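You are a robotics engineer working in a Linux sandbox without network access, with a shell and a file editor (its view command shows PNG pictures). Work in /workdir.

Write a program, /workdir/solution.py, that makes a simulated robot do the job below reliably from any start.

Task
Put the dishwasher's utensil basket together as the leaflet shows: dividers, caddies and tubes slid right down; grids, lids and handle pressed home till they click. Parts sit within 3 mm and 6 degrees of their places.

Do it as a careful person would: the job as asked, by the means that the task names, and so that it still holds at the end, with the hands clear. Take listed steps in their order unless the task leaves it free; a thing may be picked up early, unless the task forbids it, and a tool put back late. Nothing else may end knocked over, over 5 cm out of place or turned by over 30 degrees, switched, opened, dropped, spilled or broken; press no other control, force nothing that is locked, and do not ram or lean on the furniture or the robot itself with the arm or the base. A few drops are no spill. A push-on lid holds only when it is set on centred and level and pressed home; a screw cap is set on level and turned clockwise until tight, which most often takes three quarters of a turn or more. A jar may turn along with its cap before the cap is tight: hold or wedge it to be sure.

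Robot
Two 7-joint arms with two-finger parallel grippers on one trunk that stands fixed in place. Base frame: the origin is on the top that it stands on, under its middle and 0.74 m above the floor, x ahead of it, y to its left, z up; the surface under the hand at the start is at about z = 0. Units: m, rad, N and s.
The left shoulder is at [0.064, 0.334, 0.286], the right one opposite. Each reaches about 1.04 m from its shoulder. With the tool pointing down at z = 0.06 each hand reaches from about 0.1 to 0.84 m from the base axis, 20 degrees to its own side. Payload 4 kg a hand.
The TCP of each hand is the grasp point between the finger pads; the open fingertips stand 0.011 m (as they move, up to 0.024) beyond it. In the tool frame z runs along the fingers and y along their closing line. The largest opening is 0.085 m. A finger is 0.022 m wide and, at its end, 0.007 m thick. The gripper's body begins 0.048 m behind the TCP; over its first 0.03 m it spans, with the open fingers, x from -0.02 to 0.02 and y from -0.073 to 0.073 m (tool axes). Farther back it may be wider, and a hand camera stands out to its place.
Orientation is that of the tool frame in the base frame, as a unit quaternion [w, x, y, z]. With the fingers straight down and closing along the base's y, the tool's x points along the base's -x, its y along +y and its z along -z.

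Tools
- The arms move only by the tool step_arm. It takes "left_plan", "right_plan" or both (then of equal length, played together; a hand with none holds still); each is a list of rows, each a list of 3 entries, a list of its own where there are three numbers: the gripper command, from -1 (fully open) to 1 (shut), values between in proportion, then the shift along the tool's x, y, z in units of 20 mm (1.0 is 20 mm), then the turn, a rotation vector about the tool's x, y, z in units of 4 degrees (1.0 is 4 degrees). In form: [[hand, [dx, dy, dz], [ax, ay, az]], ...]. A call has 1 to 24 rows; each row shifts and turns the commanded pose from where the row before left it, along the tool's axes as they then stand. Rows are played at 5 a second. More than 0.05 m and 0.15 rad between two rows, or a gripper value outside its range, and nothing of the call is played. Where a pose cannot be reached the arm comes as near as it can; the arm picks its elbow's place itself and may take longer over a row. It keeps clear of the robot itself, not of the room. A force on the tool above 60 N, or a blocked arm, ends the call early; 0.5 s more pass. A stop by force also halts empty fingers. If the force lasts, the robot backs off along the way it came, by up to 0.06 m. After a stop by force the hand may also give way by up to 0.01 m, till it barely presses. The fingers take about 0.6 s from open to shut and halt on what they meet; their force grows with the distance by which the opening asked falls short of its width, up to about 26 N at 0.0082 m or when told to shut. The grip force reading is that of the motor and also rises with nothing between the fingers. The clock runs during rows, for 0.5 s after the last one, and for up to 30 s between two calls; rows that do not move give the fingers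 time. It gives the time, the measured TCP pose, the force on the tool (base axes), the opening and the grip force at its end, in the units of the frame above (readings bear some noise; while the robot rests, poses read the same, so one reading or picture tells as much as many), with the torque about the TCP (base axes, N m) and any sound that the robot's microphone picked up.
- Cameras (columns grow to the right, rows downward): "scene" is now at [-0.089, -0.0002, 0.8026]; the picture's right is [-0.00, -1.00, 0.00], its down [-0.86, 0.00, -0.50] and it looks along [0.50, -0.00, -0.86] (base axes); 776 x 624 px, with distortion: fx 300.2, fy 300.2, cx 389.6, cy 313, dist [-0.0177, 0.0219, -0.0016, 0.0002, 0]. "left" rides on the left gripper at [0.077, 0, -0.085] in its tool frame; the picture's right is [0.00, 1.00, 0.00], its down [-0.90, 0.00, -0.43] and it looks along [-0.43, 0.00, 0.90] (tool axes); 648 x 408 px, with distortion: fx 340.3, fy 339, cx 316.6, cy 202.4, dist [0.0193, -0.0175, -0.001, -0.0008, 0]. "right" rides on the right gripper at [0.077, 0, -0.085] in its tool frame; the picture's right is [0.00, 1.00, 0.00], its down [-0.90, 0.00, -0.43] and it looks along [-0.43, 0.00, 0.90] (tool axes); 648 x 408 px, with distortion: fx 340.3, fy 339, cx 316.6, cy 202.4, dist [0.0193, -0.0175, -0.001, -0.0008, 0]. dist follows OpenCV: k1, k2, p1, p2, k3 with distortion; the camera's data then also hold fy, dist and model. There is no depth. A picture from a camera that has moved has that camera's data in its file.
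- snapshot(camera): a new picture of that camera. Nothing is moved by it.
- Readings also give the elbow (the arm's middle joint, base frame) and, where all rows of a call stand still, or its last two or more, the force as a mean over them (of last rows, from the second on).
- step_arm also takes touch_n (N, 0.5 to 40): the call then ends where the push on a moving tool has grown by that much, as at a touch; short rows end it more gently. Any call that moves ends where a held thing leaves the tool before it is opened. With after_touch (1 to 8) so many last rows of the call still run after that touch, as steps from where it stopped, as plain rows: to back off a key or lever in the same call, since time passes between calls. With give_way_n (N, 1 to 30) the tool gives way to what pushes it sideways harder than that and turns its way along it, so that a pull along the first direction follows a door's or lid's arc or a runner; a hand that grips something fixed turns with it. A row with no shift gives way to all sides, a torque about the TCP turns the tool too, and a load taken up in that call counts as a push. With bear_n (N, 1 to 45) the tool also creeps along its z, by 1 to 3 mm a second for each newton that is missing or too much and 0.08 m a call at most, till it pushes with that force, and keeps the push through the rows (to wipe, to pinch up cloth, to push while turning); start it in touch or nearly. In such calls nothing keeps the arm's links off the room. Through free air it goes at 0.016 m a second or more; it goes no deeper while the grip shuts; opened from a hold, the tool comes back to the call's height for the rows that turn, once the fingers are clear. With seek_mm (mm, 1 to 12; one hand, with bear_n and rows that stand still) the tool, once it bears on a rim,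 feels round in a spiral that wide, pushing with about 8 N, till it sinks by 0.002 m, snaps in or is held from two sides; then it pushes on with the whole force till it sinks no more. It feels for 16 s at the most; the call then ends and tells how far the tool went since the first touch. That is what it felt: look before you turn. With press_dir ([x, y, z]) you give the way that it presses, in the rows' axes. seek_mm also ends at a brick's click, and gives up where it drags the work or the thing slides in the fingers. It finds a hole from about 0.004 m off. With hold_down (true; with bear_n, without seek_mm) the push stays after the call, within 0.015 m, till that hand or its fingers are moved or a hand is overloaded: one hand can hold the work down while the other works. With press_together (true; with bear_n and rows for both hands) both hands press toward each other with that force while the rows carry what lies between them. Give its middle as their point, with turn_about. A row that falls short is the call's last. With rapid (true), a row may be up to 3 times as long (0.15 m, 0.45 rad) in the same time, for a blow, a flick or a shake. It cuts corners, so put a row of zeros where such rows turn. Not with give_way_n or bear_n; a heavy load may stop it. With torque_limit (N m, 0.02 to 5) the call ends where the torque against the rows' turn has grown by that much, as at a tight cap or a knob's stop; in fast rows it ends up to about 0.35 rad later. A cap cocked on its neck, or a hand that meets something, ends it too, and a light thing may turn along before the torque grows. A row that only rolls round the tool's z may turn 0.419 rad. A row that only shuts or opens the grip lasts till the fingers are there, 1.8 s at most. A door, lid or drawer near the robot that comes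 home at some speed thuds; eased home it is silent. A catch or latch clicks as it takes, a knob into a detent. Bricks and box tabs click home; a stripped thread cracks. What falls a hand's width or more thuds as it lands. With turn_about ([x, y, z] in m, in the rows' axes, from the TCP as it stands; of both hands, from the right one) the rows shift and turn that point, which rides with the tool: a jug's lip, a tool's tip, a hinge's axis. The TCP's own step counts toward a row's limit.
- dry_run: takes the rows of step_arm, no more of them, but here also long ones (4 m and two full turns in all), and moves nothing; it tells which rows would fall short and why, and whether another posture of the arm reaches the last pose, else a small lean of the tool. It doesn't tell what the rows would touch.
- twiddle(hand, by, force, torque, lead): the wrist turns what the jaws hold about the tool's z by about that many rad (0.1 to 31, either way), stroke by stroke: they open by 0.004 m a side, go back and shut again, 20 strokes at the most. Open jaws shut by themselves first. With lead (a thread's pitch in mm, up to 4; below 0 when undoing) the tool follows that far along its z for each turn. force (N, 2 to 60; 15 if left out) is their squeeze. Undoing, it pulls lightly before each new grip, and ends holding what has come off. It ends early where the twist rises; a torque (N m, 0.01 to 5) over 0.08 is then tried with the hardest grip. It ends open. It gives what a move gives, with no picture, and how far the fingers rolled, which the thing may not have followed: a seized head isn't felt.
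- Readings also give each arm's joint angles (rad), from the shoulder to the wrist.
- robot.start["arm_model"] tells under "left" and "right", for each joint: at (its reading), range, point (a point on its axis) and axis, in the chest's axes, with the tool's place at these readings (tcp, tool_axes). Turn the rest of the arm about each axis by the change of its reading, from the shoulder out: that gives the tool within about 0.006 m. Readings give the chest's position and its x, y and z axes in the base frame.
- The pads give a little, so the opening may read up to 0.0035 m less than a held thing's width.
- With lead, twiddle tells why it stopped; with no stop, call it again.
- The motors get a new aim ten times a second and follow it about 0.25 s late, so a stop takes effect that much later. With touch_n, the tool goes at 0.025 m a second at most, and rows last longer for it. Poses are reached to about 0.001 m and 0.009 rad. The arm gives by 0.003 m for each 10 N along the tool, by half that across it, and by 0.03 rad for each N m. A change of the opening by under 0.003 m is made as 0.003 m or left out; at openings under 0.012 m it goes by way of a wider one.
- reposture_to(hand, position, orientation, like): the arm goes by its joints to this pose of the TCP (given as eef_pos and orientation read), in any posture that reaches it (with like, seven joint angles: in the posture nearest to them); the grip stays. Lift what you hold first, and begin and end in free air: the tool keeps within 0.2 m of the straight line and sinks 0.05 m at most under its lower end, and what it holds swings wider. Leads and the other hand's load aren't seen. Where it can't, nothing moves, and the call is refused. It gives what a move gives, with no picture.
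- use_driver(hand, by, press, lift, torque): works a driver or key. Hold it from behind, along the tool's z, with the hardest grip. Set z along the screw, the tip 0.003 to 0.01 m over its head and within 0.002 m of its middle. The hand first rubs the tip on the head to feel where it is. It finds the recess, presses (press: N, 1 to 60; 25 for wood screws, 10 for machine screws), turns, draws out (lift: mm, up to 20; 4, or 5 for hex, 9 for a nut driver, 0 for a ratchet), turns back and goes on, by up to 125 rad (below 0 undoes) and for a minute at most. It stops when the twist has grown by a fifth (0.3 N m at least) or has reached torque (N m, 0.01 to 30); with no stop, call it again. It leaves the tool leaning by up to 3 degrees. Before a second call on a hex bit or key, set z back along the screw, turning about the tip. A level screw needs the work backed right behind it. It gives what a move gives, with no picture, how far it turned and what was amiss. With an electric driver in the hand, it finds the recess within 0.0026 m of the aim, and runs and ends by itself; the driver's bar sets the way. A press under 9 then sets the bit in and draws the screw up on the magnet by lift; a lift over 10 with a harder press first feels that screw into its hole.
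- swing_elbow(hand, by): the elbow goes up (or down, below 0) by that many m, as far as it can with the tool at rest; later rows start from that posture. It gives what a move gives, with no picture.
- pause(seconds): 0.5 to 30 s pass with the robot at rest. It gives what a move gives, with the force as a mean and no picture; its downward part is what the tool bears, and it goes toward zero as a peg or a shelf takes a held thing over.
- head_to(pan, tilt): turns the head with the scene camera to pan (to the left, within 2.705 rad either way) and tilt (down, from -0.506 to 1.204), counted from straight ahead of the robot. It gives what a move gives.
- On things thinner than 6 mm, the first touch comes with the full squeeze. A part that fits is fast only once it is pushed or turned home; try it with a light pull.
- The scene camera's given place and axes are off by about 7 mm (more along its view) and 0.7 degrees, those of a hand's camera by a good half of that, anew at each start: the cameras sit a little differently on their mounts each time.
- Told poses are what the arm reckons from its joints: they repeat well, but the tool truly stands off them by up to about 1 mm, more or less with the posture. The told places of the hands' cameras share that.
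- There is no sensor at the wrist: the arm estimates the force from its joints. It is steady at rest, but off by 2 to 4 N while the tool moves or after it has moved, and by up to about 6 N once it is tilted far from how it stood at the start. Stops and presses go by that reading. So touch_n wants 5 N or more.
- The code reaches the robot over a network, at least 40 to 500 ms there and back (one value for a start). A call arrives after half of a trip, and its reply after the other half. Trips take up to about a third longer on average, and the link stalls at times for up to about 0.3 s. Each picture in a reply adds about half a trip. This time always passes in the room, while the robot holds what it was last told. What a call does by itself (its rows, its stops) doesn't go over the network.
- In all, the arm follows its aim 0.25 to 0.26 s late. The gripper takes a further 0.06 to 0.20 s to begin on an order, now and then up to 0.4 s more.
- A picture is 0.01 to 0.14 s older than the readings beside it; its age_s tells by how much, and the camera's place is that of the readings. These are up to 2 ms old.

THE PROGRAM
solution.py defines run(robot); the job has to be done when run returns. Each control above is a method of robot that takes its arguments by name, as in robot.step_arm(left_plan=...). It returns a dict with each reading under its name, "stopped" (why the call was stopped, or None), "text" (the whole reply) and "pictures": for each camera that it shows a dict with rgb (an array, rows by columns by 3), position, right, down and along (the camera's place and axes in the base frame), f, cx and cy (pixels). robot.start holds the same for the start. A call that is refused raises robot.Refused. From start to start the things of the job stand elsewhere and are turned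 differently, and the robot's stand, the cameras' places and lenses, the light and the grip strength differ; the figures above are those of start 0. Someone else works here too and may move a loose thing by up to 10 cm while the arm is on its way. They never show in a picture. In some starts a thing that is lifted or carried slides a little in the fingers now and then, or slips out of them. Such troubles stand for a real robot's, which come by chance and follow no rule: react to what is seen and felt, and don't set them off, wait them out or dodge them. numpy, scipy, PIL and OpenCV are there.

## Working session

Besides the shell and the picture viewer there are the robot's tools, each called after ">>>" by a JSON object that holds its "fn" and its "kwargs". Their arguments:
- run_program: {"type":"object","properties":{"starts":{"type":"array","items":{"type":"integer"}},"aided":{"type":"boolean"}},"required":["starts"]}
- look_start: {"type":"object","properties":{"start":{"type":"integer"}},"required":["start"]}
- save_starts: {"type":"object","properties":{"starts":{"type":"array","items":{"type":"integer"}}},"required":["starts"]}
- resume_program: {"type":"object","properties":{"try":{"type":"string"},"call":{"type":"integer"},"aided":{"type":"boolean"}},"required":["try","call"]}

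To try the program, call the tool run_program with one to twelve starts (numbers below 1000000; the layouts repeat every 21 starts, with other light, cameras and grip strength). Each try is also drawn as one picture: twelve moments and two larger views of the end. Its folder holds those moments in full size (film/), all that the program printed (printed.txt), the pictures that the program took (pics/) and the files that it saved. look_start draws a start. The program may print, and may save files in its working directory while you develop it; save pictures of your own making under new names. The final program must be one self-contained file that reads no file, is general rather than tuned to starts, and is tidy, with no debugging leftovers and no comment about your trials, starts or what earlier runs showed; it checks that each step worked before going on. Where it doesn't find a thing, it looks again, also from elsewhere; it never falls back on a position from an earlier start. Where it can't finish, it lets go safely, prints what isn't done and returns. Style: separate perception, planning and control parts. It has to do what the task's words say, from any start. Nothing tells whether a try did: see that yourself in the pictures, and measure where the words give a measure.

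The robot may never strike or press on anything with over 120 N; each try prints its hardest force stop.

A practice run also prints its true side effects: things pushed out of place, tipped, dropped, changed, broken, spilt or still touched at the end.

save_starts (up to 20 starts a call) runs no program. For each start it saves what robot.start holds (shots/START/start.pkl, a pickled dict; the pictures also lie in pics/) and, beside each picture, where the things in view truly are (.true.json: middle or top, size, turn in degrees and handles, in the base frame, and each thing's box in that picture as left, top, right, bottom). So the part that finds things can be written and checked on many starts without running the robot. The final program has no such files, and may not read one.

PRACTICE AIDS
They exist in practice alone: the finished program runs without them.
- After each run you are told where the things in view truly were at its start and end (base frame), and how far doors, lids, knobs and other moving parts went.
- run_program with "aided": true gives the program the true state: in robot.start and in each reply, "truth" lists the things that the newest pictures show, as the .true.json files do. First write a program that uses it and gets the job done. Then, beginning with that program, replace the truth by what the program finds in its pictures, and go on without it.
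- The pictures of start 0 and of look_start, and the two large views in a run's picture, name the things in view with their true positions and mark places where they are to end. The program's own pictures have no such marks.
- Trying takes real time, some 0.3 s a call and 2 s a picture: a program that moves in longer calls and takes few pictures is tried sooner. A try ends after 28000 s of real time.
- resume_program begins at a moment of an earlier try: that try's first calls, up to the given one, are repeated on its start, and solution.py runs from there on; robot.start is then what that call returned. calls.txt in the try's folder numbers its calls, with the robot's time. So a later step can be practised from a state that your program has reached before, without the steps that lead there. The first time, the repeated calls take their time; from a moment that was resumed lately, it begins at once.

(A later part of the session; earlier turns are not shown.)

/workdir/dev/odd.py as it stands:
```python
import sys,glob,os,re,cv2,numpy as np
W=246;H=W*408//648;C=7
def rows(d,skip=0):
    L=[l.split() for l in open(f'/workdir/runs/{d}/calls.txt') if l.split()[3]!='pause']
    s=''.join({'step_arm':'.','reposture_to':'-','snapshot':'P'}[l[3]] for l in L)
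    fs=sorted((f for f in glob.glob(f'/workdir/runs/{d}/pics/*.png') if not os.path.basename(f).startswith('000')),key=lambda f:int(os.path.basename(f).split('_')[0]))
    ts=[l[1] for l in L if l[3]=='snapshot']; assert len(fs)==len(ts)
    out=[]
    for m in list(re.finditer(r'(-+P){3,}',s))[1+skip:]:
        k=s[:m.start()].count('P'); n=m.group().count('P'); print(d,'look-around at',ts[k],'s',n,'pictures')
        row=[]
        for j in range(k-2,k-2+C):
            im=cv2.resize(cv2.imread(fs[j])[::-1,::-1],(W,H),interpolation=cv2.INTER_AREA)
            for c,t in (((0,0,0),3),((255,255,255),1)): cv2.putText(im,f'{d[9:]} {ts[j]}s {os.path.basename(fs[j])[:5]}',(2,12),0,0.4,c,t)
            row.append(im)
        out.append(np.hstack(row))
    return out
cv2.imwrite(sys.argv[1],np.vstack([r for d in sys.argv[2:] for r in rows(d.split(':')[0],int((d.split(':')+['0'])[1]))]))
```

View /tmp/a.png

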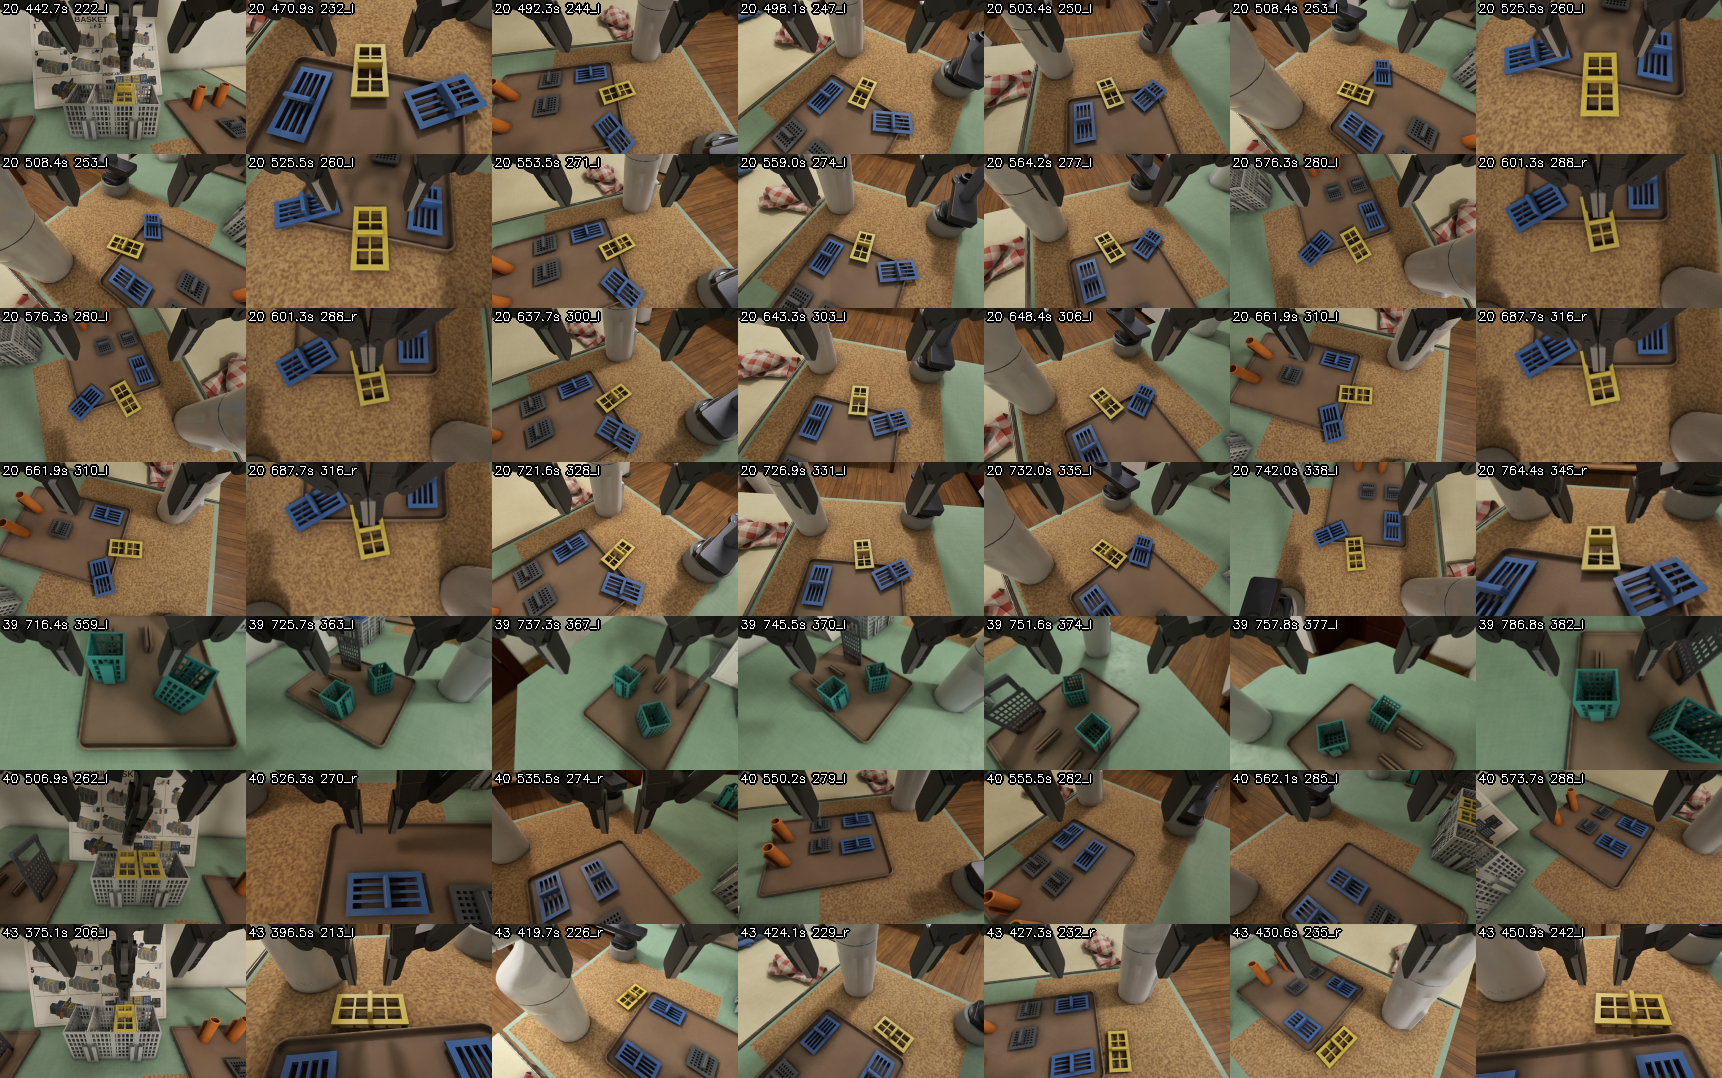

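View /tmp/b.png

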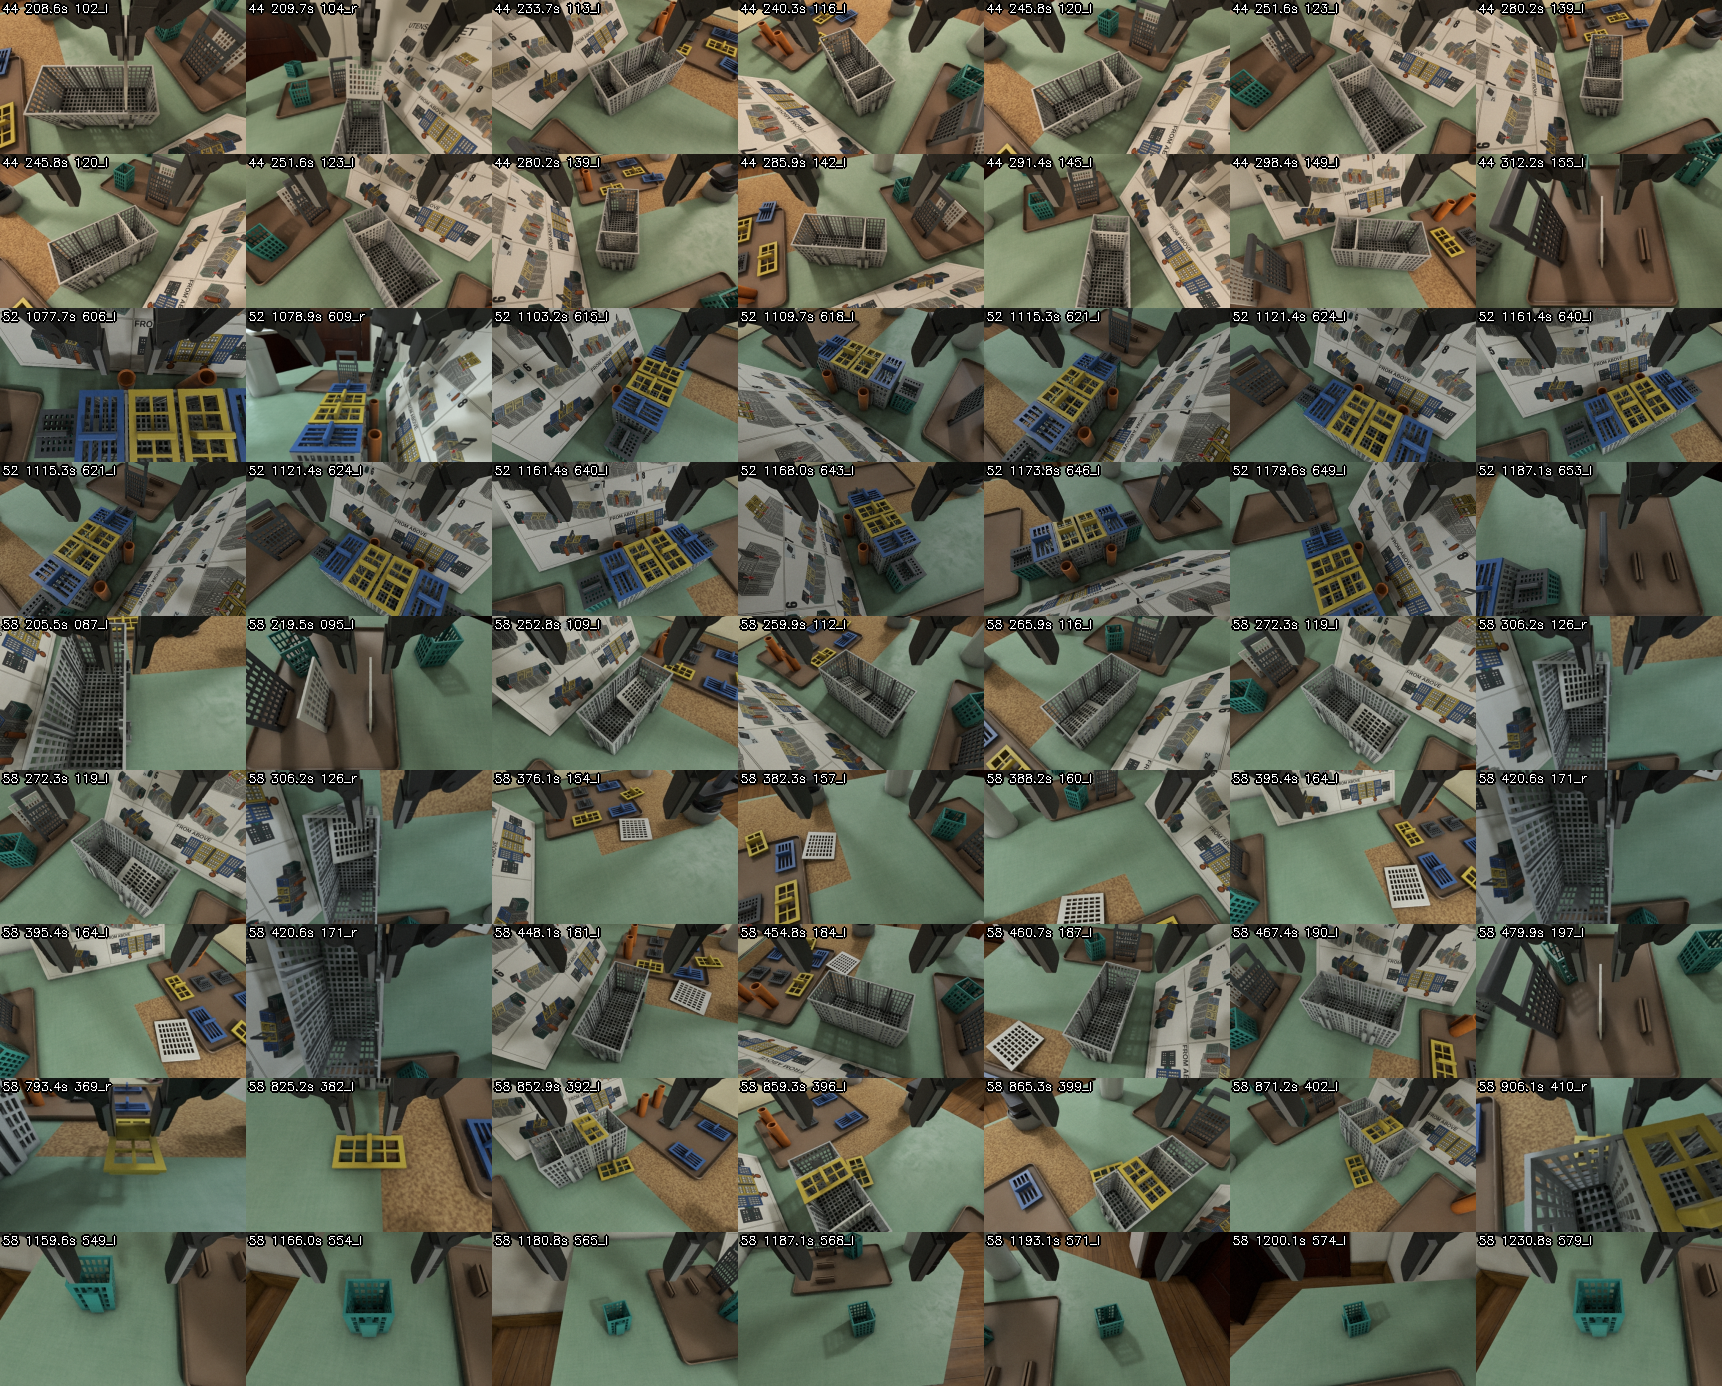

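```bash
cd /workdir
grep -n "def close_in" -B32 -A95 solution.py | cut -c1-150; sed -n 205,330p runs/053_start20/calls.txt | awk '{printf "%s:%s:%s ", $1,$2,substr($4,1,4)}'
```

```text
2466-class Handler:
2467-    def __init__(self, world, space, pilot):
2468-        self.world, self.space, self.pilot = world, space, pilot
2469-
2470-    def see(self, views, body):
2471-        """Updates the pose of a thing that is about where it was; tells whether the views show it there."""
2472-        others = [other for other in self.world.things if other is not body]
2473-        standing = body in self.world.assembly
2474-        if standing:
2475-            self.world.put(body, levelled(body.pose))
2476-        seen, merit = follow(views, body, others, STANDING if standing else STILL if is_upright(body) else LYING)
2477-        if body.shape in (CADDY, TUBE) and not standing and merit > 0.7 * LIKELY:
2478-            turned, turned_merit = check_turn(views, seen, others)
2479-            side_on = abs(body.pose[:3, 2] @ views[-1].tool[:3, 2]) < 0.7
2480-            angle = gap_between(seen.pose, turned.pose)[1]
2481-            if turned_merit > merit + CLEARLY * side_on and angle > 4 * DEG:
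2482-                if len(views) == 1 and angle > 45 * DEG:
2483-                    return False
2484-                seen, merit = turned, turned_merit
2485-        if merit < LIKELY + 0.1 * (not standing):
2486-            return False
2487-        self.world.put(body, seen.pose)
2488-        return True
2489-
2490-    def see_from_aside(self, arm, body):
2491-        """A picture of the body from another side than the hand's camera is on."""
2492-        obstacles, side = self.space.obstacles(arm), heading(arm.aim)
2493-        poses = (look_pose(arm, body.middle, side + turned * DEG, 55 * DEG, 0.3)
2494-                 for turned in (60, -60, 120, -120, 180))
2495-        return [self.pilot.picture_from(arm, pose)
2496-                for pose in islice((pose for pose in poses if self.space.reachable(arm, pose, obstacles)), 1)]
2497-
2498:    def close_in(self, arm, body, grip, earlier_views=()):
2499-        """Brings the open hand before the body, as a last look shows it."""
2500-        start, views = body.pose, list(earlier_views)
2501-        for _ in range(3):
2502-            before = body.pose
2503-            views.append(self.pilot.picture_from(arm, body.pose @ grip.backed()))
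2504-            if not self.see(views, body):
2505-                views += self.see_from_aside(arm, body) if len(views) == 1 else []
2506-                if not self.see(views, body):
2507-                    raise Trouble(f"the {body.shape.name} isn't where it was", body.middle)
2508-            distance, angle = gap_between(start @ grip.pose, body.pose @ grip.pose)
2509-            if distance > 12 * MM or angle > 12 * DEG:
2510-                raise Trouble(f"the {body.shape.name} isn't as it was")
2511-            distance, angle = gap_between(before @ grip.pose, body.pose @ grip.pose)
2512-            if distance < 2.5 * MM and angle < 3 * DEG:
2513-                break
2514-        self.pilot.travel(arm, body.pose @ grip.backed())
2515-
2516-    @staticmethod
2517-    def straddle(arm, goal, grip):
2518-        """Gets the fingers over a thing that is barely narrower than they open: one goes first and nudges it."""
2519-        tip = shift(0, grip.opening / 2, fingertip(grip.opening))
2520-        rolled = tip @ turn(x=6 * DEG) @ inverse(tip)
2521-        outside = goal @ shift(y=4 * MM) @ rolled
2522-        arm.feel(outside @ shift(z=-25 * MM), outside @ shift(z=-6 * MM))
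2523-        arm.feel(outside @ shift(z=4 * MM), stride=1 * MM)
2524-        nudged = frame(-7 * MM * goal[:3, 1]) @ arm.aim
2525-        arm.feel(nudged, nudged @ inverse(rolled), stride=2 * MM, touch=12.0)
2526-
2527-    def take_hold(self, arm, body, grip, earlier_views=()):
2528-        arm.set_fingers(grip.opening)
2529-        self.close_in(arm, body, grip, earlier_views)
2530-        self.pilot.ensure_room(arm, body.pose @ grip.backed(0.1), [body])
2531-        start, goal = arm.aim, body.pose @ grip.pose
2532-        if grip.opening - grip.width < 5 * MM:
2533-            self.straddle(arm, goal, grip)
2534-        else:
2535-            arm.feel(goal)
2536-        if gap_between(arm.pose, goal)[0] < 6 * MM:
2537-            arm.set_fingers(grip.width - 12 * MM)
2538-            if arm.has_between_pads(grip.width):
2539-                arm.load, arm.grip = body, grip
2540-                return
2541-        arm.set_fingers(grip.opening)
2542-        arm.move(start, stride=12 * MM)
2543-        raise Trouble(f"the fingers didn't close on the {body.shape.name}", body.middle)
2544-
2545-    def pick(self, pick):
2546-        self.pilot.make_way_for(pick.arm)
2547-        self.take_hold(pick.arm, pick.part, pick.grip)
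2548-        pick.arm.rise(20 * MM, stride=7 * MM)
2549-
2550-    def draw_out(self, pick):
2551-        """Takes a part out of its slot, going by where the basket is seen."""
2552-        arm, basket = pick.arm, self.world.basket
2553-        self.pilot.make_way_for(arm)
2554-        self.take_hold(arm, basket, replace(pick.grip, pose=inverse(basket.pose) @ pick.part.pose @ pick.grip.pose))
2555-        arm.load, arm.grip = pick.part, pick.grip
2556-        arm.rise(HANDLING[pick.part.shape].mouth + 10 * MM, stride=7 * MM)
2557-
2558-    def see_held(self, arm, views):
2559-        """Updates how the load lies in the hand; tells whether the views show it."""
2560-        body, tool = arm.load, views[0].tool
2561-        merit = see_in_hand(views, body, arm.held, self.world.things)
2562-        if merit > LIKELY:
2563-            self.update_grip(arm, tool)
2564-        body.pose = tool @ arm.held
2565-        return merit > LIKELY
2566-
2567-    @staticmethod
2568-    def update_grip(arm, tool):
2569-        """Goes by where the load was last seen, with the tool at this pose."""
2570-        arm.grip = arm.grip.slid_to(inverse(between_pads(arm.load, inverse(tool) @ arm.load.pose, arm.held)))
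2571-
2572-    @staticmethod
2573-    def let_go(arm, share=1.0):
2574-        """Opens the fingers a little and draws them off."""
2575-        body, grip, arm.load = arm.load, arm.grip, None
2576-        arm.set_fingers(grip.width + 10 * MM)
2577-        arm.move(frame(share * body.pose[:3, :3] @ grip.retreat) @ arm.aim, stride=12 * MM)
2578-
2579-    def set_down(self, arm, goal):
2580-        """Lowers the load to the table."""
2581-        self.pilot.make_way_for(arm)
2582-        self.see_held(arm, [self.pilot.picture_from(arm, shift(z=30 * MM) @ goal @ arm.grip.pose)])
2583-        self.pilot.ensure_room(arm, shift(z=6 * MM) @ goal @ arm.grip.pose)
2584-        arm.feel(*(shift(z=height) @ goal @ arm.grip.pose for height in (20 * MM, -8 * MM)), stride=2 * MM)
2585-        arm.rise(1 * MM)
2586-        self.let_go(arm)
2587-
2588-    def set_down_below(self, arm):
2589-        """Lowers the load onto whatever is under it."""
2590-        arm.feel(shift(z=-arm.load.middle[2]) @ arm.aim)
2591-        self.let_go(arm)
2592-
2593-    def hand_over(self, arm, placing):
205:486.8:repo 206:490.5:repo 207:491.9:paus 208:492.3:snap 209:496.3:repo 210:497.7:paus 211:498.1:snap 212:501.6:repo 213:502.9:paus 214:503.4:snap 215:506.6:repo 216:508.1:paus 217:508.4:snap 218:512.2:step 219:517.9:repo 220:519.9:repo 221:523.7:step 222:525.1:paus 223:525.5:snap 224:526.8:step 225:530.0:step 226:532.0:step 227:533.9:step 228:535.6:step 229:537.5:step 230:539.0:step 231:551.6:repo 232:553.1:paus 233:553.5:snap 234:557.2:repo 235:558.6:paus 236:559.0:snap 237:562.4:repo 238:563.8:paus 239:564.2:snap 240:574.4:repo 241:575.8:paus 242:576.3:snap 243:581.4:repo 244:585.6:repo 245:587.4:step 246:596.3:repo 247:599.5:step 248:600.9:paus 249:601.3:snap 250:602.7:step 251:608.4:step 252:611.1:step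 253:616.1:step 254:617.4:step 255:618.9:step 256:627.1:repo 257:631.5:repo 258:635.8:repo 259:637.3:paus 260:637.7:snap 261:641.4:repo 262:642.8:paus 263:643.3:snap 264:646.6:repo 265:648.0:paus 266:648.4:snap 267:660.1:repo 268:661.5:paus 269:661.9:snap 270:668.8:repo 271:674.0:repo 272:682.7:repo 273:685.9:step 274:687.3:paus 275:687.7:snap 276:689.2:step 277:694.9:step 278:697.5:step 279:700.4:step 280:701.7:step 281:703.3:step 282:711.6:repo 283:715.7:repo 284:719.7:repo 285:721.2:paus 286:721.6:snap 287:725.1:repo 288:726.5:paus 289:726.9:snap 290:730.2:repo 291:731.6:paus 292:732.0:snap 293:740.1:repo 294:741.6:paus 295:742.0:snap 296:747.7:repo 297:751.6:repo 298:753.7:step 299:759.0:repo 300:762.5:step 301:764.0:paus 302:764.4:snap 303:766.5:step 304:769.0:repo 305:770.5:paus 306:770.9:snap 307:773.7:repo 308:777.3:step 309:780.6:step 310:782.4:step 311:783.9:step 312:786.4:step 313:789.8:repo 314:794.9:step 315:796.3:paus 316:796.9:snap 317:801.9:step 318:803.1:step 319:805.0:step 320:807.0:step 321:808.6:step 322:812.5:repo 323:816.4:repo 324:818.5:step 325:825.6:repo 326:829.7:step 327:831.2:paus 328:831.6:snap 329:832.9:step 330:835.7:step 
```

```bash
cd /workdir/runs/053_start20/pics; python3 - <<'EOF'
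import cv2,numpy as np
fs=['232_left','260_left','288_right','316_right','345_right','253_left']
ims=[cv2.imread(f+'.png')[::-1,::-1] for f in fs]
cv2.imwrite('/tmp/o.png',np.vstack([np.hstack(ims[:3]),np.hstack(ims[3:])]))
EOF
```

```text
(no output)
```

View /tmp/o.png

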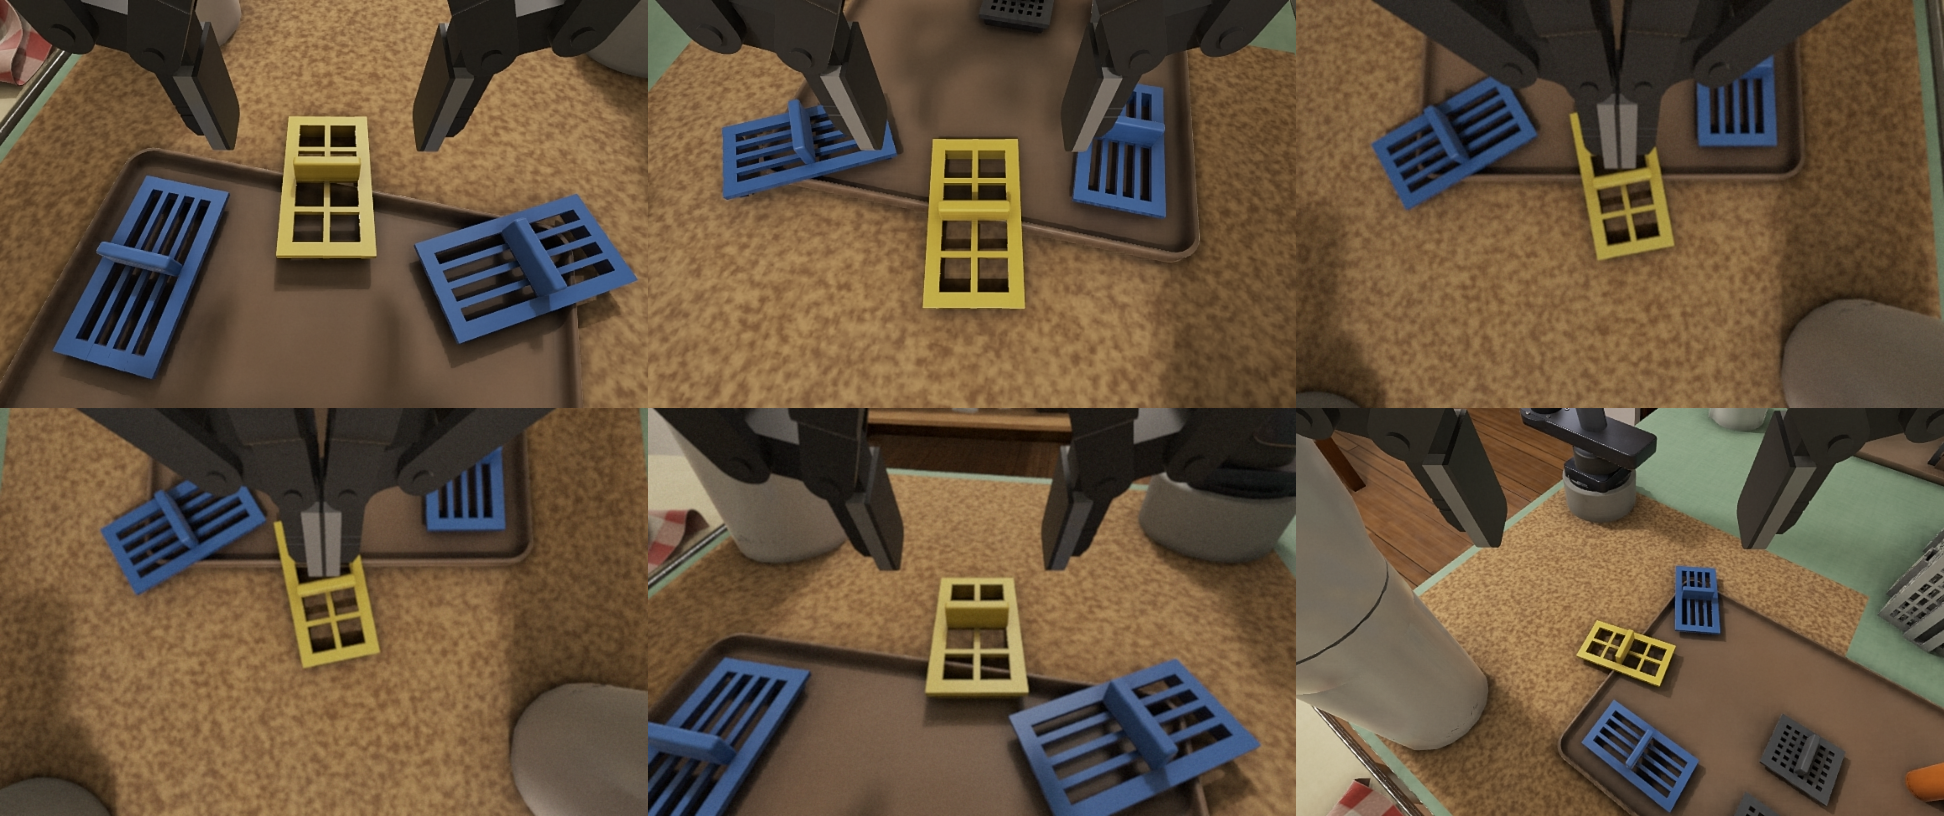

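```bash
cd /workdir/dev; cat build.py; grep -n "note" src/*.py | cut -c1-170 | head -50; grep -n "def has_between_pads" -A14 ../solution.py; grep -n "def set_fingers" -A22 ../solution.py; grep -n "def drag\b" -A22 ../solution.py;  grep -n "def dragging" -A40 ../solution.py
```

```text
"""build.py [extra files]: concatenates src/*.py into solution.py; with extras the #LOG lines are kept"""
import sys,glob,re
files=sorted(glob.glob('/workdir/dev/src/*.py'))+sys.argv[1:]
drop=('#DEV',) if sys.argv[1:] else ('#DEV','#LOG')
parts=[''.join(l for l in open(f) if not l.rstrip().endswith(drop)).strip('\n') for f in files]
open('/workdir/solution.py','w').write('\n\n\n'.join(parts)+'\n')
print(sum(p.count('\n') for p in parts),'lines')
src/d_finding.py:462:    note("  seated?", shape.name, round(merit, 2), off_truth(body))  #LOG
src/d_finding.py:512:        note("  tumbled", shape.name, round(score, 2), round(support, 2), round(merit, 2), np.round(body.middle, 3), round(np.degrees(np.arccos(body.
src/d_finding.py:613:            if merit > LIKELY: note("  by holes", round(merit, 2), np.round(body.middle, 3), round(clearance(body, others) / MM), off_truth(body))  #
src/d_finding.py:617:LOG=[];RESULTS=[];HEAT=[0];MATCH=[];note=off_truth=lambda *a: None  #LOG
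src/i_arm.py:58:        note_reply(self, control, arguments, reply)  #LOG
src/i_arm.py:104:            note("refused", refusal)  #LOG
src/i_arm.py:129:        note_picture(self, reply, view)  #LOG
src/i_arm.py:167:            note_route(arm, route)  #LOG
src/i_arm.py:181:        note_room(self.space, arm, joints, obstacles)  #LOG
src/j_scout.py:41:        note("basket", MATCH)  #LOG
src/j_scout.py:58:            note("mount", arm.name, len(views), mount is not None and tw(np.eye(4), mount))  #LOG
src/j_scout.py:97:        note_world(self.world)  #LOG
src/j_scout.py:109:                note("  recheck", body.shape.name, round(merit, 2), tw(body.pose, seen.pose))  #LOG
src/j_scout.py:125:        note("  follow basket", round(merit, 2), tw(basket.pose, body.pose), off_truth(body))  #LOG
src/j_scout.py:140:        note_world(self.world)  #LOG
src/k_fitter.py:25:                    note("one view turns it by", round(angle / DEG), round(merit, 2), round(turned_merit, 2), off_truth(turned))  #LOG
src/k_fitter.py:30:            note("see", body.shape.name, round(merit, 2), tw(body.pose, seen.pose), off_truth(seen))  #LOG
src/k_fitter.py:84:            note("gripped", arm.opening, tw(goal, arm.pose))  #LOG
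src/k_fitter.py:88:        note("missed", arm.opening, tw(goal, arm.pose))  #LOG
src/k_fitter.py:168:        note("  bearing", arm.read("ft_force"), arm.pose[:3, 3])  #LOG
src/k_fitter.py:170:        note("  bearing", arm.read("ft_force"), arm.pose[:3, 3])  #LOG
src/k_fitter.py:185:        note("slid", round(STATE['host'], 2), tw(goal, basket.pose))  #LOG
src/k_fitter.py:225:            note("basket?", round(merit, 2), tw(world.basket.pose, seen.pose))  #LOG
src/k_fitter.py:252:        note("work", np.round([STATE['held'], STATE['host']], 2), "held", tw(held, inverse(tool) @ part.pose), "host", tw(before, host.pose))  #LOG
src/k_fitter.py:261:            note("  miss", tw(wanted @ key, inverse(host.pose) @ pose @ key))  #LOG
src/k_fitter.py:276:                note("  watcher", np.round(pose[:3, 3], 2))  #LOG
src/k_fitter.py:278:        note("  watcher", False)  #LOG
src/k_fitter.py:310:            note("  entry", stopped and stopped[:30], tw(goal, inverse(host.pose) @ arm.pose @ arm.held))  #LOG
src/k_fitter.py:325:            note("  down", round(height() / MM, 1), arm.read("ft_force"))  #LOG
src/k_fitter.py:339:        note("  seat", round(merit, 2), np.round(self.world.offset(seat, part) / ((MM,) * 3 + (DEG,) * 3), 1), off_truth(part))  #LOG
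src/k_fitter.py:360:                note("  pressed", arm.clicked)  #LOG
src/k_fitter.py:377:            note("  pressed on", arm.clicked, round(((lowest - touching)[2, 3] + self.world.offset(seat, part)[2]) / MM, 1))  #LOG
src/l_job.py:38:            note(traceback.format_exc())  #LOG
src/l_job.py:48:                note("TROUBLE", trouble)  #LOG
src/l_job.py:80:        note_pick(pick)  #LOG
src/l_job.py:105:        note_placing(placing)  #LOG
src/l_job.py:118:            note("basket back", tw(self.basket_place, goal))  #LOG
src/l_job.py:138:        note("drag", pick.arm.name, np.round(part.middle, 3), np.round(move, 3), round(pick.cost, 1))  #LOG
src/l_job.py:174:        note("tip out", plan and (plan[0].arm.name, plan[1], np.round(plan[0].grip.pose[:3, 3] / MM)))  #LOG
src/l_job.py:190:            note_pick(pick)  #LOG
src/l_job.py:203:            note("slide basket", pick.arm.name, tw(self.world.basket.pose, goal))  #LOG
2141:    def has_between_pads(self, width):
2142-        return max(0.4 * width, width - 6 * MM) < self.opening < width + 3 * MM
2143-
2144-    def call(self, control, **arguments):
2145-        """Runs one of the robot's controls; tells why it stopped short, or None."""
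2146-        reply = getattr(self.robot, control)(**arguments)
2147-        self.readings.update(reply)
2148-        self.clicked |= any(sound in str(reply.get("heard")) for sound in ("snap", "click"))
2149-        if reply["stopped"]:
2150-            self.aim = self.pose
2151-        if self.load:
2152-            self.load.pose = self.pose @ self.held
2153-            if self.opening < self.grip.width and not self.has_between_pads(self.grip.width):
2154-                lost, self.load = self.load, None
2155-                raise Slipped(lost)
2197:    def set_fingers(self, opening):
2198-        command = float(np.clip(1 - 2 * opening / WIDEST, -1, 1))
2199-        if command != self.command:
2200-            self.command = command
2201-            self.play([[command, [0, 0, 0], [0, 0, 0]]] * 3)
2202-
2203-    def press(self, limit):
2204-        """Pushes down, from a touch, till a click or that force, and eases off again; gives the lowest pose."""
2205-        start, depth = self.aim, 0.0
2206-        while not self.clicked and abs(self.read("ft_force")[2]) < limit and depth < 24 * MM:
2207-            depth += 2 * MM
2208-            self.rise(-2 * MM, stride=1 * MM)
2209-        lowest = self.pose
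2210-        self.move(shift(z=2 * MM) @ start, stride=4 * MM)
2211-        return lowest
2212-
2213-    def picture(self):
2214-        self.call("pause", seconds=0.5)
2215-        reply = self.robot.snapshot(camera=self.name)
2216-        view = View(reply["pictures"][self.name], self.mount)
2217-        view.tool = view.told @ inverse(self.camera)
2218-        return view
2219-
2612:    def drag(self, pick, move):
2613-        """Bears on a part with the shut fingers and draws it along the table."""
2614-        arm, part = pick.arm, pick.part
2615-        self.pilot.make_way_for(arm)
2616-        arm.set_fingers(0)
2617-        self.close_in(arm, part, pick.grip)
2618-        arm.feel(*(shift(z=height) @ part.pose @ pick.grip.pose for height in (8 * MM, -25 * MM)), stride=2 * MM)
2619-        arm.move(frame(move) @ arm.aim, stride=3 * MM, bear_n=8.0, press_dir=(-arm.aim[2, :3]).tolist())
2620-        arm.aim = arm.pose
2621-        part.pose = frame(move) @ part.pose
2622-        arm.rise(40 * MM)
2623-
2624-    def slide_basket(self, pick, goal):
2625-        arm, basket = pick.arm, self.world.basket
2626-        self.pilot.make_way_for(arm)
2627-        self.take_hold(arm, basket, pick.grip)
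2628-        start = basket.pose
2629-        arm.feel(goal @ pick.grip.pose, touch=12.0)
2630-        self.let_go(arm)
2631-        reached, basket.pose = basket.pose, start
2632-        self.world.put(basket, reached)
2633-        self.see([self.pilot.picture(arm)], basket)
2634-
2000:    def dragging(self, part):
2001-        """A pick with shut fingers that drags a part into the open, and the shift to make; or None."""
2002-        others = [Solid(solid.pose, solid.boxes) for solid in (*self.space.thing_solids([part]), MAST)]
2003-        moves = []
2004-
2005-        def is_free(move):
2006-            return clear([Solid(frame(move + 3 * MM * UP) @ part.pose, part.shape.hull)], others)
2007-
2008-        for direction in (rotation((0, 0, angle))[:, 0] for angle in np.radians(range(0, 360, 15))):
2009-            moves += takewhile(is_free, (direction * length for length in np.arange(10, 160, 10) * MM))
2010-        if not moves:
2011-            return None
2012-        lengths = np.linalg.norm(moves, axis=1).clip(0, 0.1)
2013-        move = moves[np.argmax(self.space.openness(part.middle * (1, 1, 0) + moves, others) + 0.4 * lengths)]
2014-        grips = []
2015-        for lean, yaw in product((0, 20, -20, 40, -40), range(0, 360, 45)):
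2016-            tool = frame(part.middle) @ turn(z=yaw * DEG) @ turn(y=lean * DEG) @ DOWN @ shift(z=-fingertip(0))
2017-            while separation(tool, finger_boxes(20 * MM), part.pose, part.shape.bounds[None]) < 1 * MM:
2018-                tool = shift(z=2 * MM) @ tool
2019-            grips.append(Grip(inverse(part.pose) @ tool, 0.0, part.pose[2, :3] * 50 * MM, abs(lean) / 20))
2020-        for pick in self.picks(part, [grip for grip in grips if not self.failures_at(part.pose @ grip.pose)]):
2021-            if self.can_shift(pick, frame(move) @ part.pose, [part]):
2022-                return pick, move
2023-        return None
2024-
2025-    def can_shift(self, pick, goal, without):
2026-        obstacles = self.space.obstacles(pick.arm, without, parked=True)
2027-        return self.effort_to_leave(pick.arm, pick.grip, goal, obstacles) < 2
2028-
2029-    def basket_spots(self, near, in_the_way):
2030-        """Poses of the basket, the nearest first, clear of these solids and with room for what will hang on it."""
2031-        world = self.world
2032-        early = {*INNER_PARTS, *(seat.shape for seat in world.next_seats())}
2033-        others = self.space.thing_solids([*world.assembly, *(part for shape in early for part in world.loose(shape))])
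2034-        taken = [(inverse(world.basket.pose) @ body.pose, body.shape.bounds) for body in world.assembly]
2035-        needed = []
2036-        for seat in world.seats:
2037-            if HANDLING[seat.shape].railed and not seat.part:
2038-                grip = seating_grips(seat.shape)[0]
2039-                needed += [(seat.pose, seat.shape.bounds), (seat.pose @ grip.pose, hand_boxes(grip.opening))]
2040-        moves = [(x, y, yaw * DEG) for x, y in lattice_of(5 * MM, 0.12, 0.09) for yaw in (0, 8, -8, 16, -16)]
```

```bash
cd /workdir; grep -n "^class Grip" -A135 solution.py | cut -c1-140; grep -n "def picks" -A75 solution.py | cut -c1-140
```

```text
1524:class Grip:
1525-    """A way to hold a thing, in the thing's frame."""
1526-    pose: np.ndarray        # of the tool
1527-    width: float            # between the pads
1528-    retreat: np.ndarray     # the shift that takes the open fingers well clear of the thing
1529-    cost: float
1530-    seating: bool = False   # whether the part can be put into its seat like this
1531-    changes: int = 0        # how often it has been tried to change this grip for another
1532-
1533-    @property
1534-    def opening(self):
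1535-        return min(self.width + 20 * MM, WIDEST)
1536-
1537-    def backed(self, share=1.0):
1538-        return frame(share * self.retreat) @ self.pose
1539-
1540-    def slid_to(self, pose):
1541-        """The grip after the thing has moved in the fingers."""
1542-        distance, angle = gap_between(self.pose, pose)
1543-        if self.seating and distance < 20 * MM and angle < 25 * DEG:
1544-            return replace(self, pose=pose)
1545-        return replace(self, pose=pose, retreat=(pose @ inverse(self.pose))[:3, :3] @ self.retreat, seating=False)
1546-
1547-
1548-def seating_grips(shape):
1549-    """Grips from above, upright first and then leaning about the closing line."""
1550-    handling, grips = HANDLING[shape], []
1551-    retreat = UP * (shape.bounds[1, 2] - handling.depth + 30 * MM)
1552-    for lean, way in product(np.radians([0, 12, -12, 22, -22, 31, -31, 39, -39]), handling.turns):
1553-        depth = handling.depth + (11 * MM * abs(np.sin(lean)) if handling is COVER else 0)
1554-        pose = way @ shift(z=depth) @ turn(z=-np.pi / 2 * handling.plate) @ turn(y=lean) @ DOWN
1555-        grips.append(Grip(pose @ shift(z=-fingertip(handling.width)), handling.width, retreat,
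1556-                          abs(lean) / (12 * DEG), seating=True))
1557-    if shape is DIVIDER:        # held less deep, it leaves the hand's body above the handle that stands next to it
1558-        grips += [replace(grip, pose=shift(z=8 * MM) @ grip.pose, cost=grip.cost + 0.8) for grip in grips[:6]]
1559-    return grips
1560-
1561-
1562-def pinch_sites(shape):
1563-    """Middle, closing line and width wherever two opposite faces fit between the pads."""
1564-    for point, normal in zip(*box_faces(shape.hull, 20 * MM)):
1565-        enter, leave = ray_spans(point, -normal[None], shape.hull)
1566-        widths = leave[(enter < leave) & (leave > 2 * MM) & (leave < WIDEST - 1.5 * MM) & (normal.sum() > 0)]
1567-        for width in np.unique(widths.astype(float).round(5)):
1568-            if box_distance(point - normal[None] * (width + 0.2 * MM), shape.hull)[0] > 0:
1569-                yield point - normal * width / 2, normal, width
1570-
1571-
1572-def pinches(body, leans=(0, 20, -20, 40, -40)):
1573-    """Grips on the body as it lies, leaning by these degrees from the steepest; the best first."""
1574-    shape, down, grips = body.shape, -body.pose[2, :3], []
1575-    for middle, closing, width in pinch_sites(shape):
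1576-        steepest = down - closing * (down @ closing)
1577-        if np.linalg.norm(steepest) < 0.35:
1578-            continue
1579-        lever = np.linalg.norm(np.cross(middle - shape.middle, closing))
1580-        tight = width > WIDEST - 5 * MM
1581-        for lean, side, beyond in product(np.radians([0] if tight else leans), (1, -1), (12 * MM, 1.5 * MM)):
1582-            ahead = rotation(closing * lean) @ unit(steepest)
1583-            axes = np.column_stack([np.cross(side * closing, ahead), side * closing, ahead])
1584-            pose = frame(middle, axes) @ shift(z=beyond - fingertip(width))
1585-            if separation(pose, hand_boxes(width + 2 * MM), np.eye(4), shape.hull) > 0:
1586-                depth = beyond + ((middle - corners_of(shape.bounds)) @ ahead).max()
1587-                cost = (lever / (25 * MM) + np.arccos(np.clip(ahead @ down, -1, 1)) / (20 * DEG)
1588-                        + 1.5 * (beyond < 5 * MM) + 1.5 * tight)
1589-                grips.append(Grip(pose, width, -ahead * min(depth + 30 * MM, 70 * MM), cost))
1590-    return sorted(grips, key=lambda grip: grip.cost)
1591-
1592-
1593-# ======================================================================
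1594-# Planning: keeping clear
1595-# ======================================================================
1596-
1597-CARRY_HEIGHT = 0.135
1598-
1599-
1600-class Solid:
1601-    """Boxes at a pose, and the room to leave around them."""
1602-
1603-    def __init__(self, pose, boxes, margin=0.0):
1604-        self.pose, self.boxes, self.margin = pose, np.reshape(boxes, (-1, 2, 3)), margin
1605-        middles = apply(pose, self.boxes.mean(1))
1606-        halves = (self.boxes[:, 1] - self.boxes[:, 0]) / 2 @ np.abs(pose[:3, :3]).T
1607-        self.low, self.high = (middles - halves).min(0), (middles + halves).max(0)
1608-
1609-    def gap(self, other):
1610-        return separation(self.pose, self.boxes, other.pose, other.boxes)
1611-
1612-    def meets(self, other, extra=0.0):
1613-        margin = self.margin + other.margin + extra
1614-        return max((self.low - other.high).max(), (other.low - self.high).max()) < margin and self.gap(other) < margin
1615-
1616-
1617-def clear(solids, obstacles, extra=0.0):
1618-    return not any(solid.meets(obstacle, extra) for solid in solids for obstacle in obstacles)
1619-
1620-
1621-TABLE = Solid(np.eye(4), block(2000, 2000, (-50, 0)), 1 * MM)
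1622-MAST = Solid(np.eye(4), block((-130, 70), 45, (0, 850)), 8 * MM)
1623-UNSURVEYED = [Solid(np.eye(4), block(2000, 2000, (0, 170))), Solid(np.eye(4), block((630, 2000), 2000, (0, 270)))]
1624-
1625-
1626-def hand_solids(arm, tool, opening=None):
1627-    """The hand and what it holds; with an opening given, the empty hand."""
1628-    solids = [Solid(tool, hand_boxes(arm.opening if opening is None else opening))]
1629-    if arm.load and opening is None:
1630-        solids.append(Solid(tool @ arm.held, arm.load.shape.bounds))
1631-    return solids
1632-
1633-
1634-def arm_solids(arm, joints, opening=None, margin=0.0):
1635-    solids = [Solid(*link) for link in arm.kinematics.links(joints)]
1636-    solids += hand_solids(arm, arm.kinematics.forward(joints)[0], opening)
1637-    for solid in solids:
1638-        solid.margin = margin
1639-    return solids
1640-
1641-
1642-def base_solid(arm):
1643-    return Solid(frame(arm.kinematics.shoulder * (1, 1, 0)), block(46, 46, (0, 335)), 10 * MM)
1644-
1645-
1646-def park_pose(arm):
1647-    side = np.sign(arm.kinematics.shoulder[1])
1648-    return shift(0.27, 0.6 * side, 0.41 if arm.load else 0.31) @ turn(z=-side * 130 * DEG) @ DOWN
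1649-
1650-
1651-def look_pose(arm, target, azimuth, elevation, distance):
1652-    """The tool's pose that has its camera look at the target from this direction, past the fingers."""
1653-    eye = target + distance * rotation((0, 0, azimuth)) @ rotation((0, -elevation, 0))[:, 0]
1654-    return frame(eye) @ turn(z=azimuth + np.pi) @ turn(y=elevation - 70 * DEG) @ DOWN @ frame(-arm.camera[:3, 3])
1655-
1656-
1657-def swing_legs(kinematics, start, end):
1658-    """A swing cut into legs in which the tool keeps near the straight line."""
1659-    places = np.array([kinematics.forward(joints)[0][:3, 3] for joints in np.linspace(start, end, 9)])
1858:    def picks(self, part, grips):
1859-        """The ways to take hold of the part with these grips."""
1860-        itself = [Solid(part.pose, part.shape.hull, 0.3 * MM)]
1861-        around = [TABLE, *self.space.thing_solids([part])]
1862-        obstacles = {arm: self.space.obstacles(arm, [part], parked=True) for arm in self.space.arms}
1863-        for grip in grips:
1864-            poses = approach(part.pose, grip)
1865-            if not (clear([Solid(poses[0], finger_boxes(grip.width))], around)
1866-                    and clear((Solid(pose, hand_boxes(grip.opening)) for pose in poses), itself)):
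1867-                continue
1868-            ways = []
1869-            for arm in self.space.arms:
1870-                across = 1.5 * (part.middle[1] * arm.kinematics.shoulder[1] < -0.03)
1871-                effort = self.space.effort(arm, poses, obstacles[arm], grip.opening)
1872-                ways += [Pick(arm, part, grip, grip.cost + across + effort)] if effort < np.inf else []
1873-            yield from sorted(ways, key=lambda way: way.cost)
1874-
1875-    def direct_pick(self, part, seats):
1876-        """The best way to take the part straight to one of the seats, or None."""
1877-        ways = []
1878-        for pick in self.picks(part, seating_grips(part.shape)):
1879-            if not ways or pick.cost < cheapest(ways).cost:
1880-                seating = self.seating(pick.arm, part, pick.grip, seats)
1881-                setbacks = 3 * self.failures_at(part.pose @ pick.grip.pose)
1882-                ways += [replace(pick, cost=pick.cost + seating.cost + setbacks)] if seating else []
1883-        return cheapest(ways)
1884-
1885-    def best_pick(self, parts, seats):
1886-        """A pick that leads to a seat, at once or by a second grip; failing that, one that moves a part."""
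1887-        direct, fallback = cheapest(self.direct_pick(part, seats) for part in parts), None
1888-        if direct:
1889-            return direct
1890-        for part in sorted(parts, key=is_upright):
1891-            if self.failures_at(frame(part.middle), 50 * MM, np.pi) > 1:
1892-                continue
1893-            grips = [grip for grip in pinches(part) if not self.failures_at(part.pose @ grip.pose, 20 * MM)]
1894-            fallback = fallback or next(self.picks(part, grips), None)
1895-            useful = (grip for grip in grips if self.stands_up(part, grip) or any(self.takings(part, grip)))
1896-            for pick in islice(self.picks(part, useful), 30):
1897-                if self.onward(pick.arm, part, pick.grip, seats):
1898-                    return pick
1899-        return fallback
1900-
1901-    def onward(self, arm, part, grip, seats):
1902-        """What brings a part that is held like this nearer to a seat, or None."""
1903-        seating = self.seating(arm, part, grip, seats)
1904-        if seating or grip.changes > 2:
1905-            return seating
1906-        return self.stopover(arm, part, grip, seats) or self.handover(arm, part, grip, seats)
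1907-
1908-    def seating(self, arm, part, grip, seats):
1909-        if not grip.seating:
1910-            return None
1911-        obstacles, ways = self.space.obstacles(arm, [part], parked=True), []
1912-        loose = self.space.thing_solids([part, *self.world.assembly])
1913-        for seat, way in product(seats, HANDLING[part.shape].turns):
1914-            goal = seat.pose @ way
1915-            pose = self.world.host(seat).pose @ goal
1916-            if not clear([Solid(pose, part.shape.bounds + [0 * UP, UP])], loose, -4 * MM):
1917-                continue
1918-            effort = self.space.effort(arm, approach(pose, grip), obstacles, grip.width + 10 * MM)
1919-            camera_outward = part.shape is LID and (goal @ grip.pose)[0, 0] > 0
1920-            failures = self.failures_at(pose @ grip.pose)
1921-            ways += [Placing(goal, effort + 2 * camera_outward + 3 * failures, seat)] if failures < 2 else []
1922-        return cheapest(ways)
1923-
1924-    @staticmethod
1925-    def stands_up(part, grip):
1926-        """Whether the part can be stood on the table from this grip."""
1927-        return not HANDLING[part.shape].plate and Solid(grip.pose, hand_boxes(grip.opening)).low[2] > 1 * MM
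1928-
1929-    def effort_to_leave(self, arm, grip, goal, obstacles):
1930-        """How awkward it is to leave a held thing at this pose."""
1931-        if self.failures_at(goal @ grip.pose, 20 * MM):
1932-            return np.inf
1933-        return self.space.effort(arm, approach(goal, grip), obstacles, grip.opening)
```

```bash
cd /workdir/dev; python3 build.py exp/log.py
```

```text
3102 lines
```

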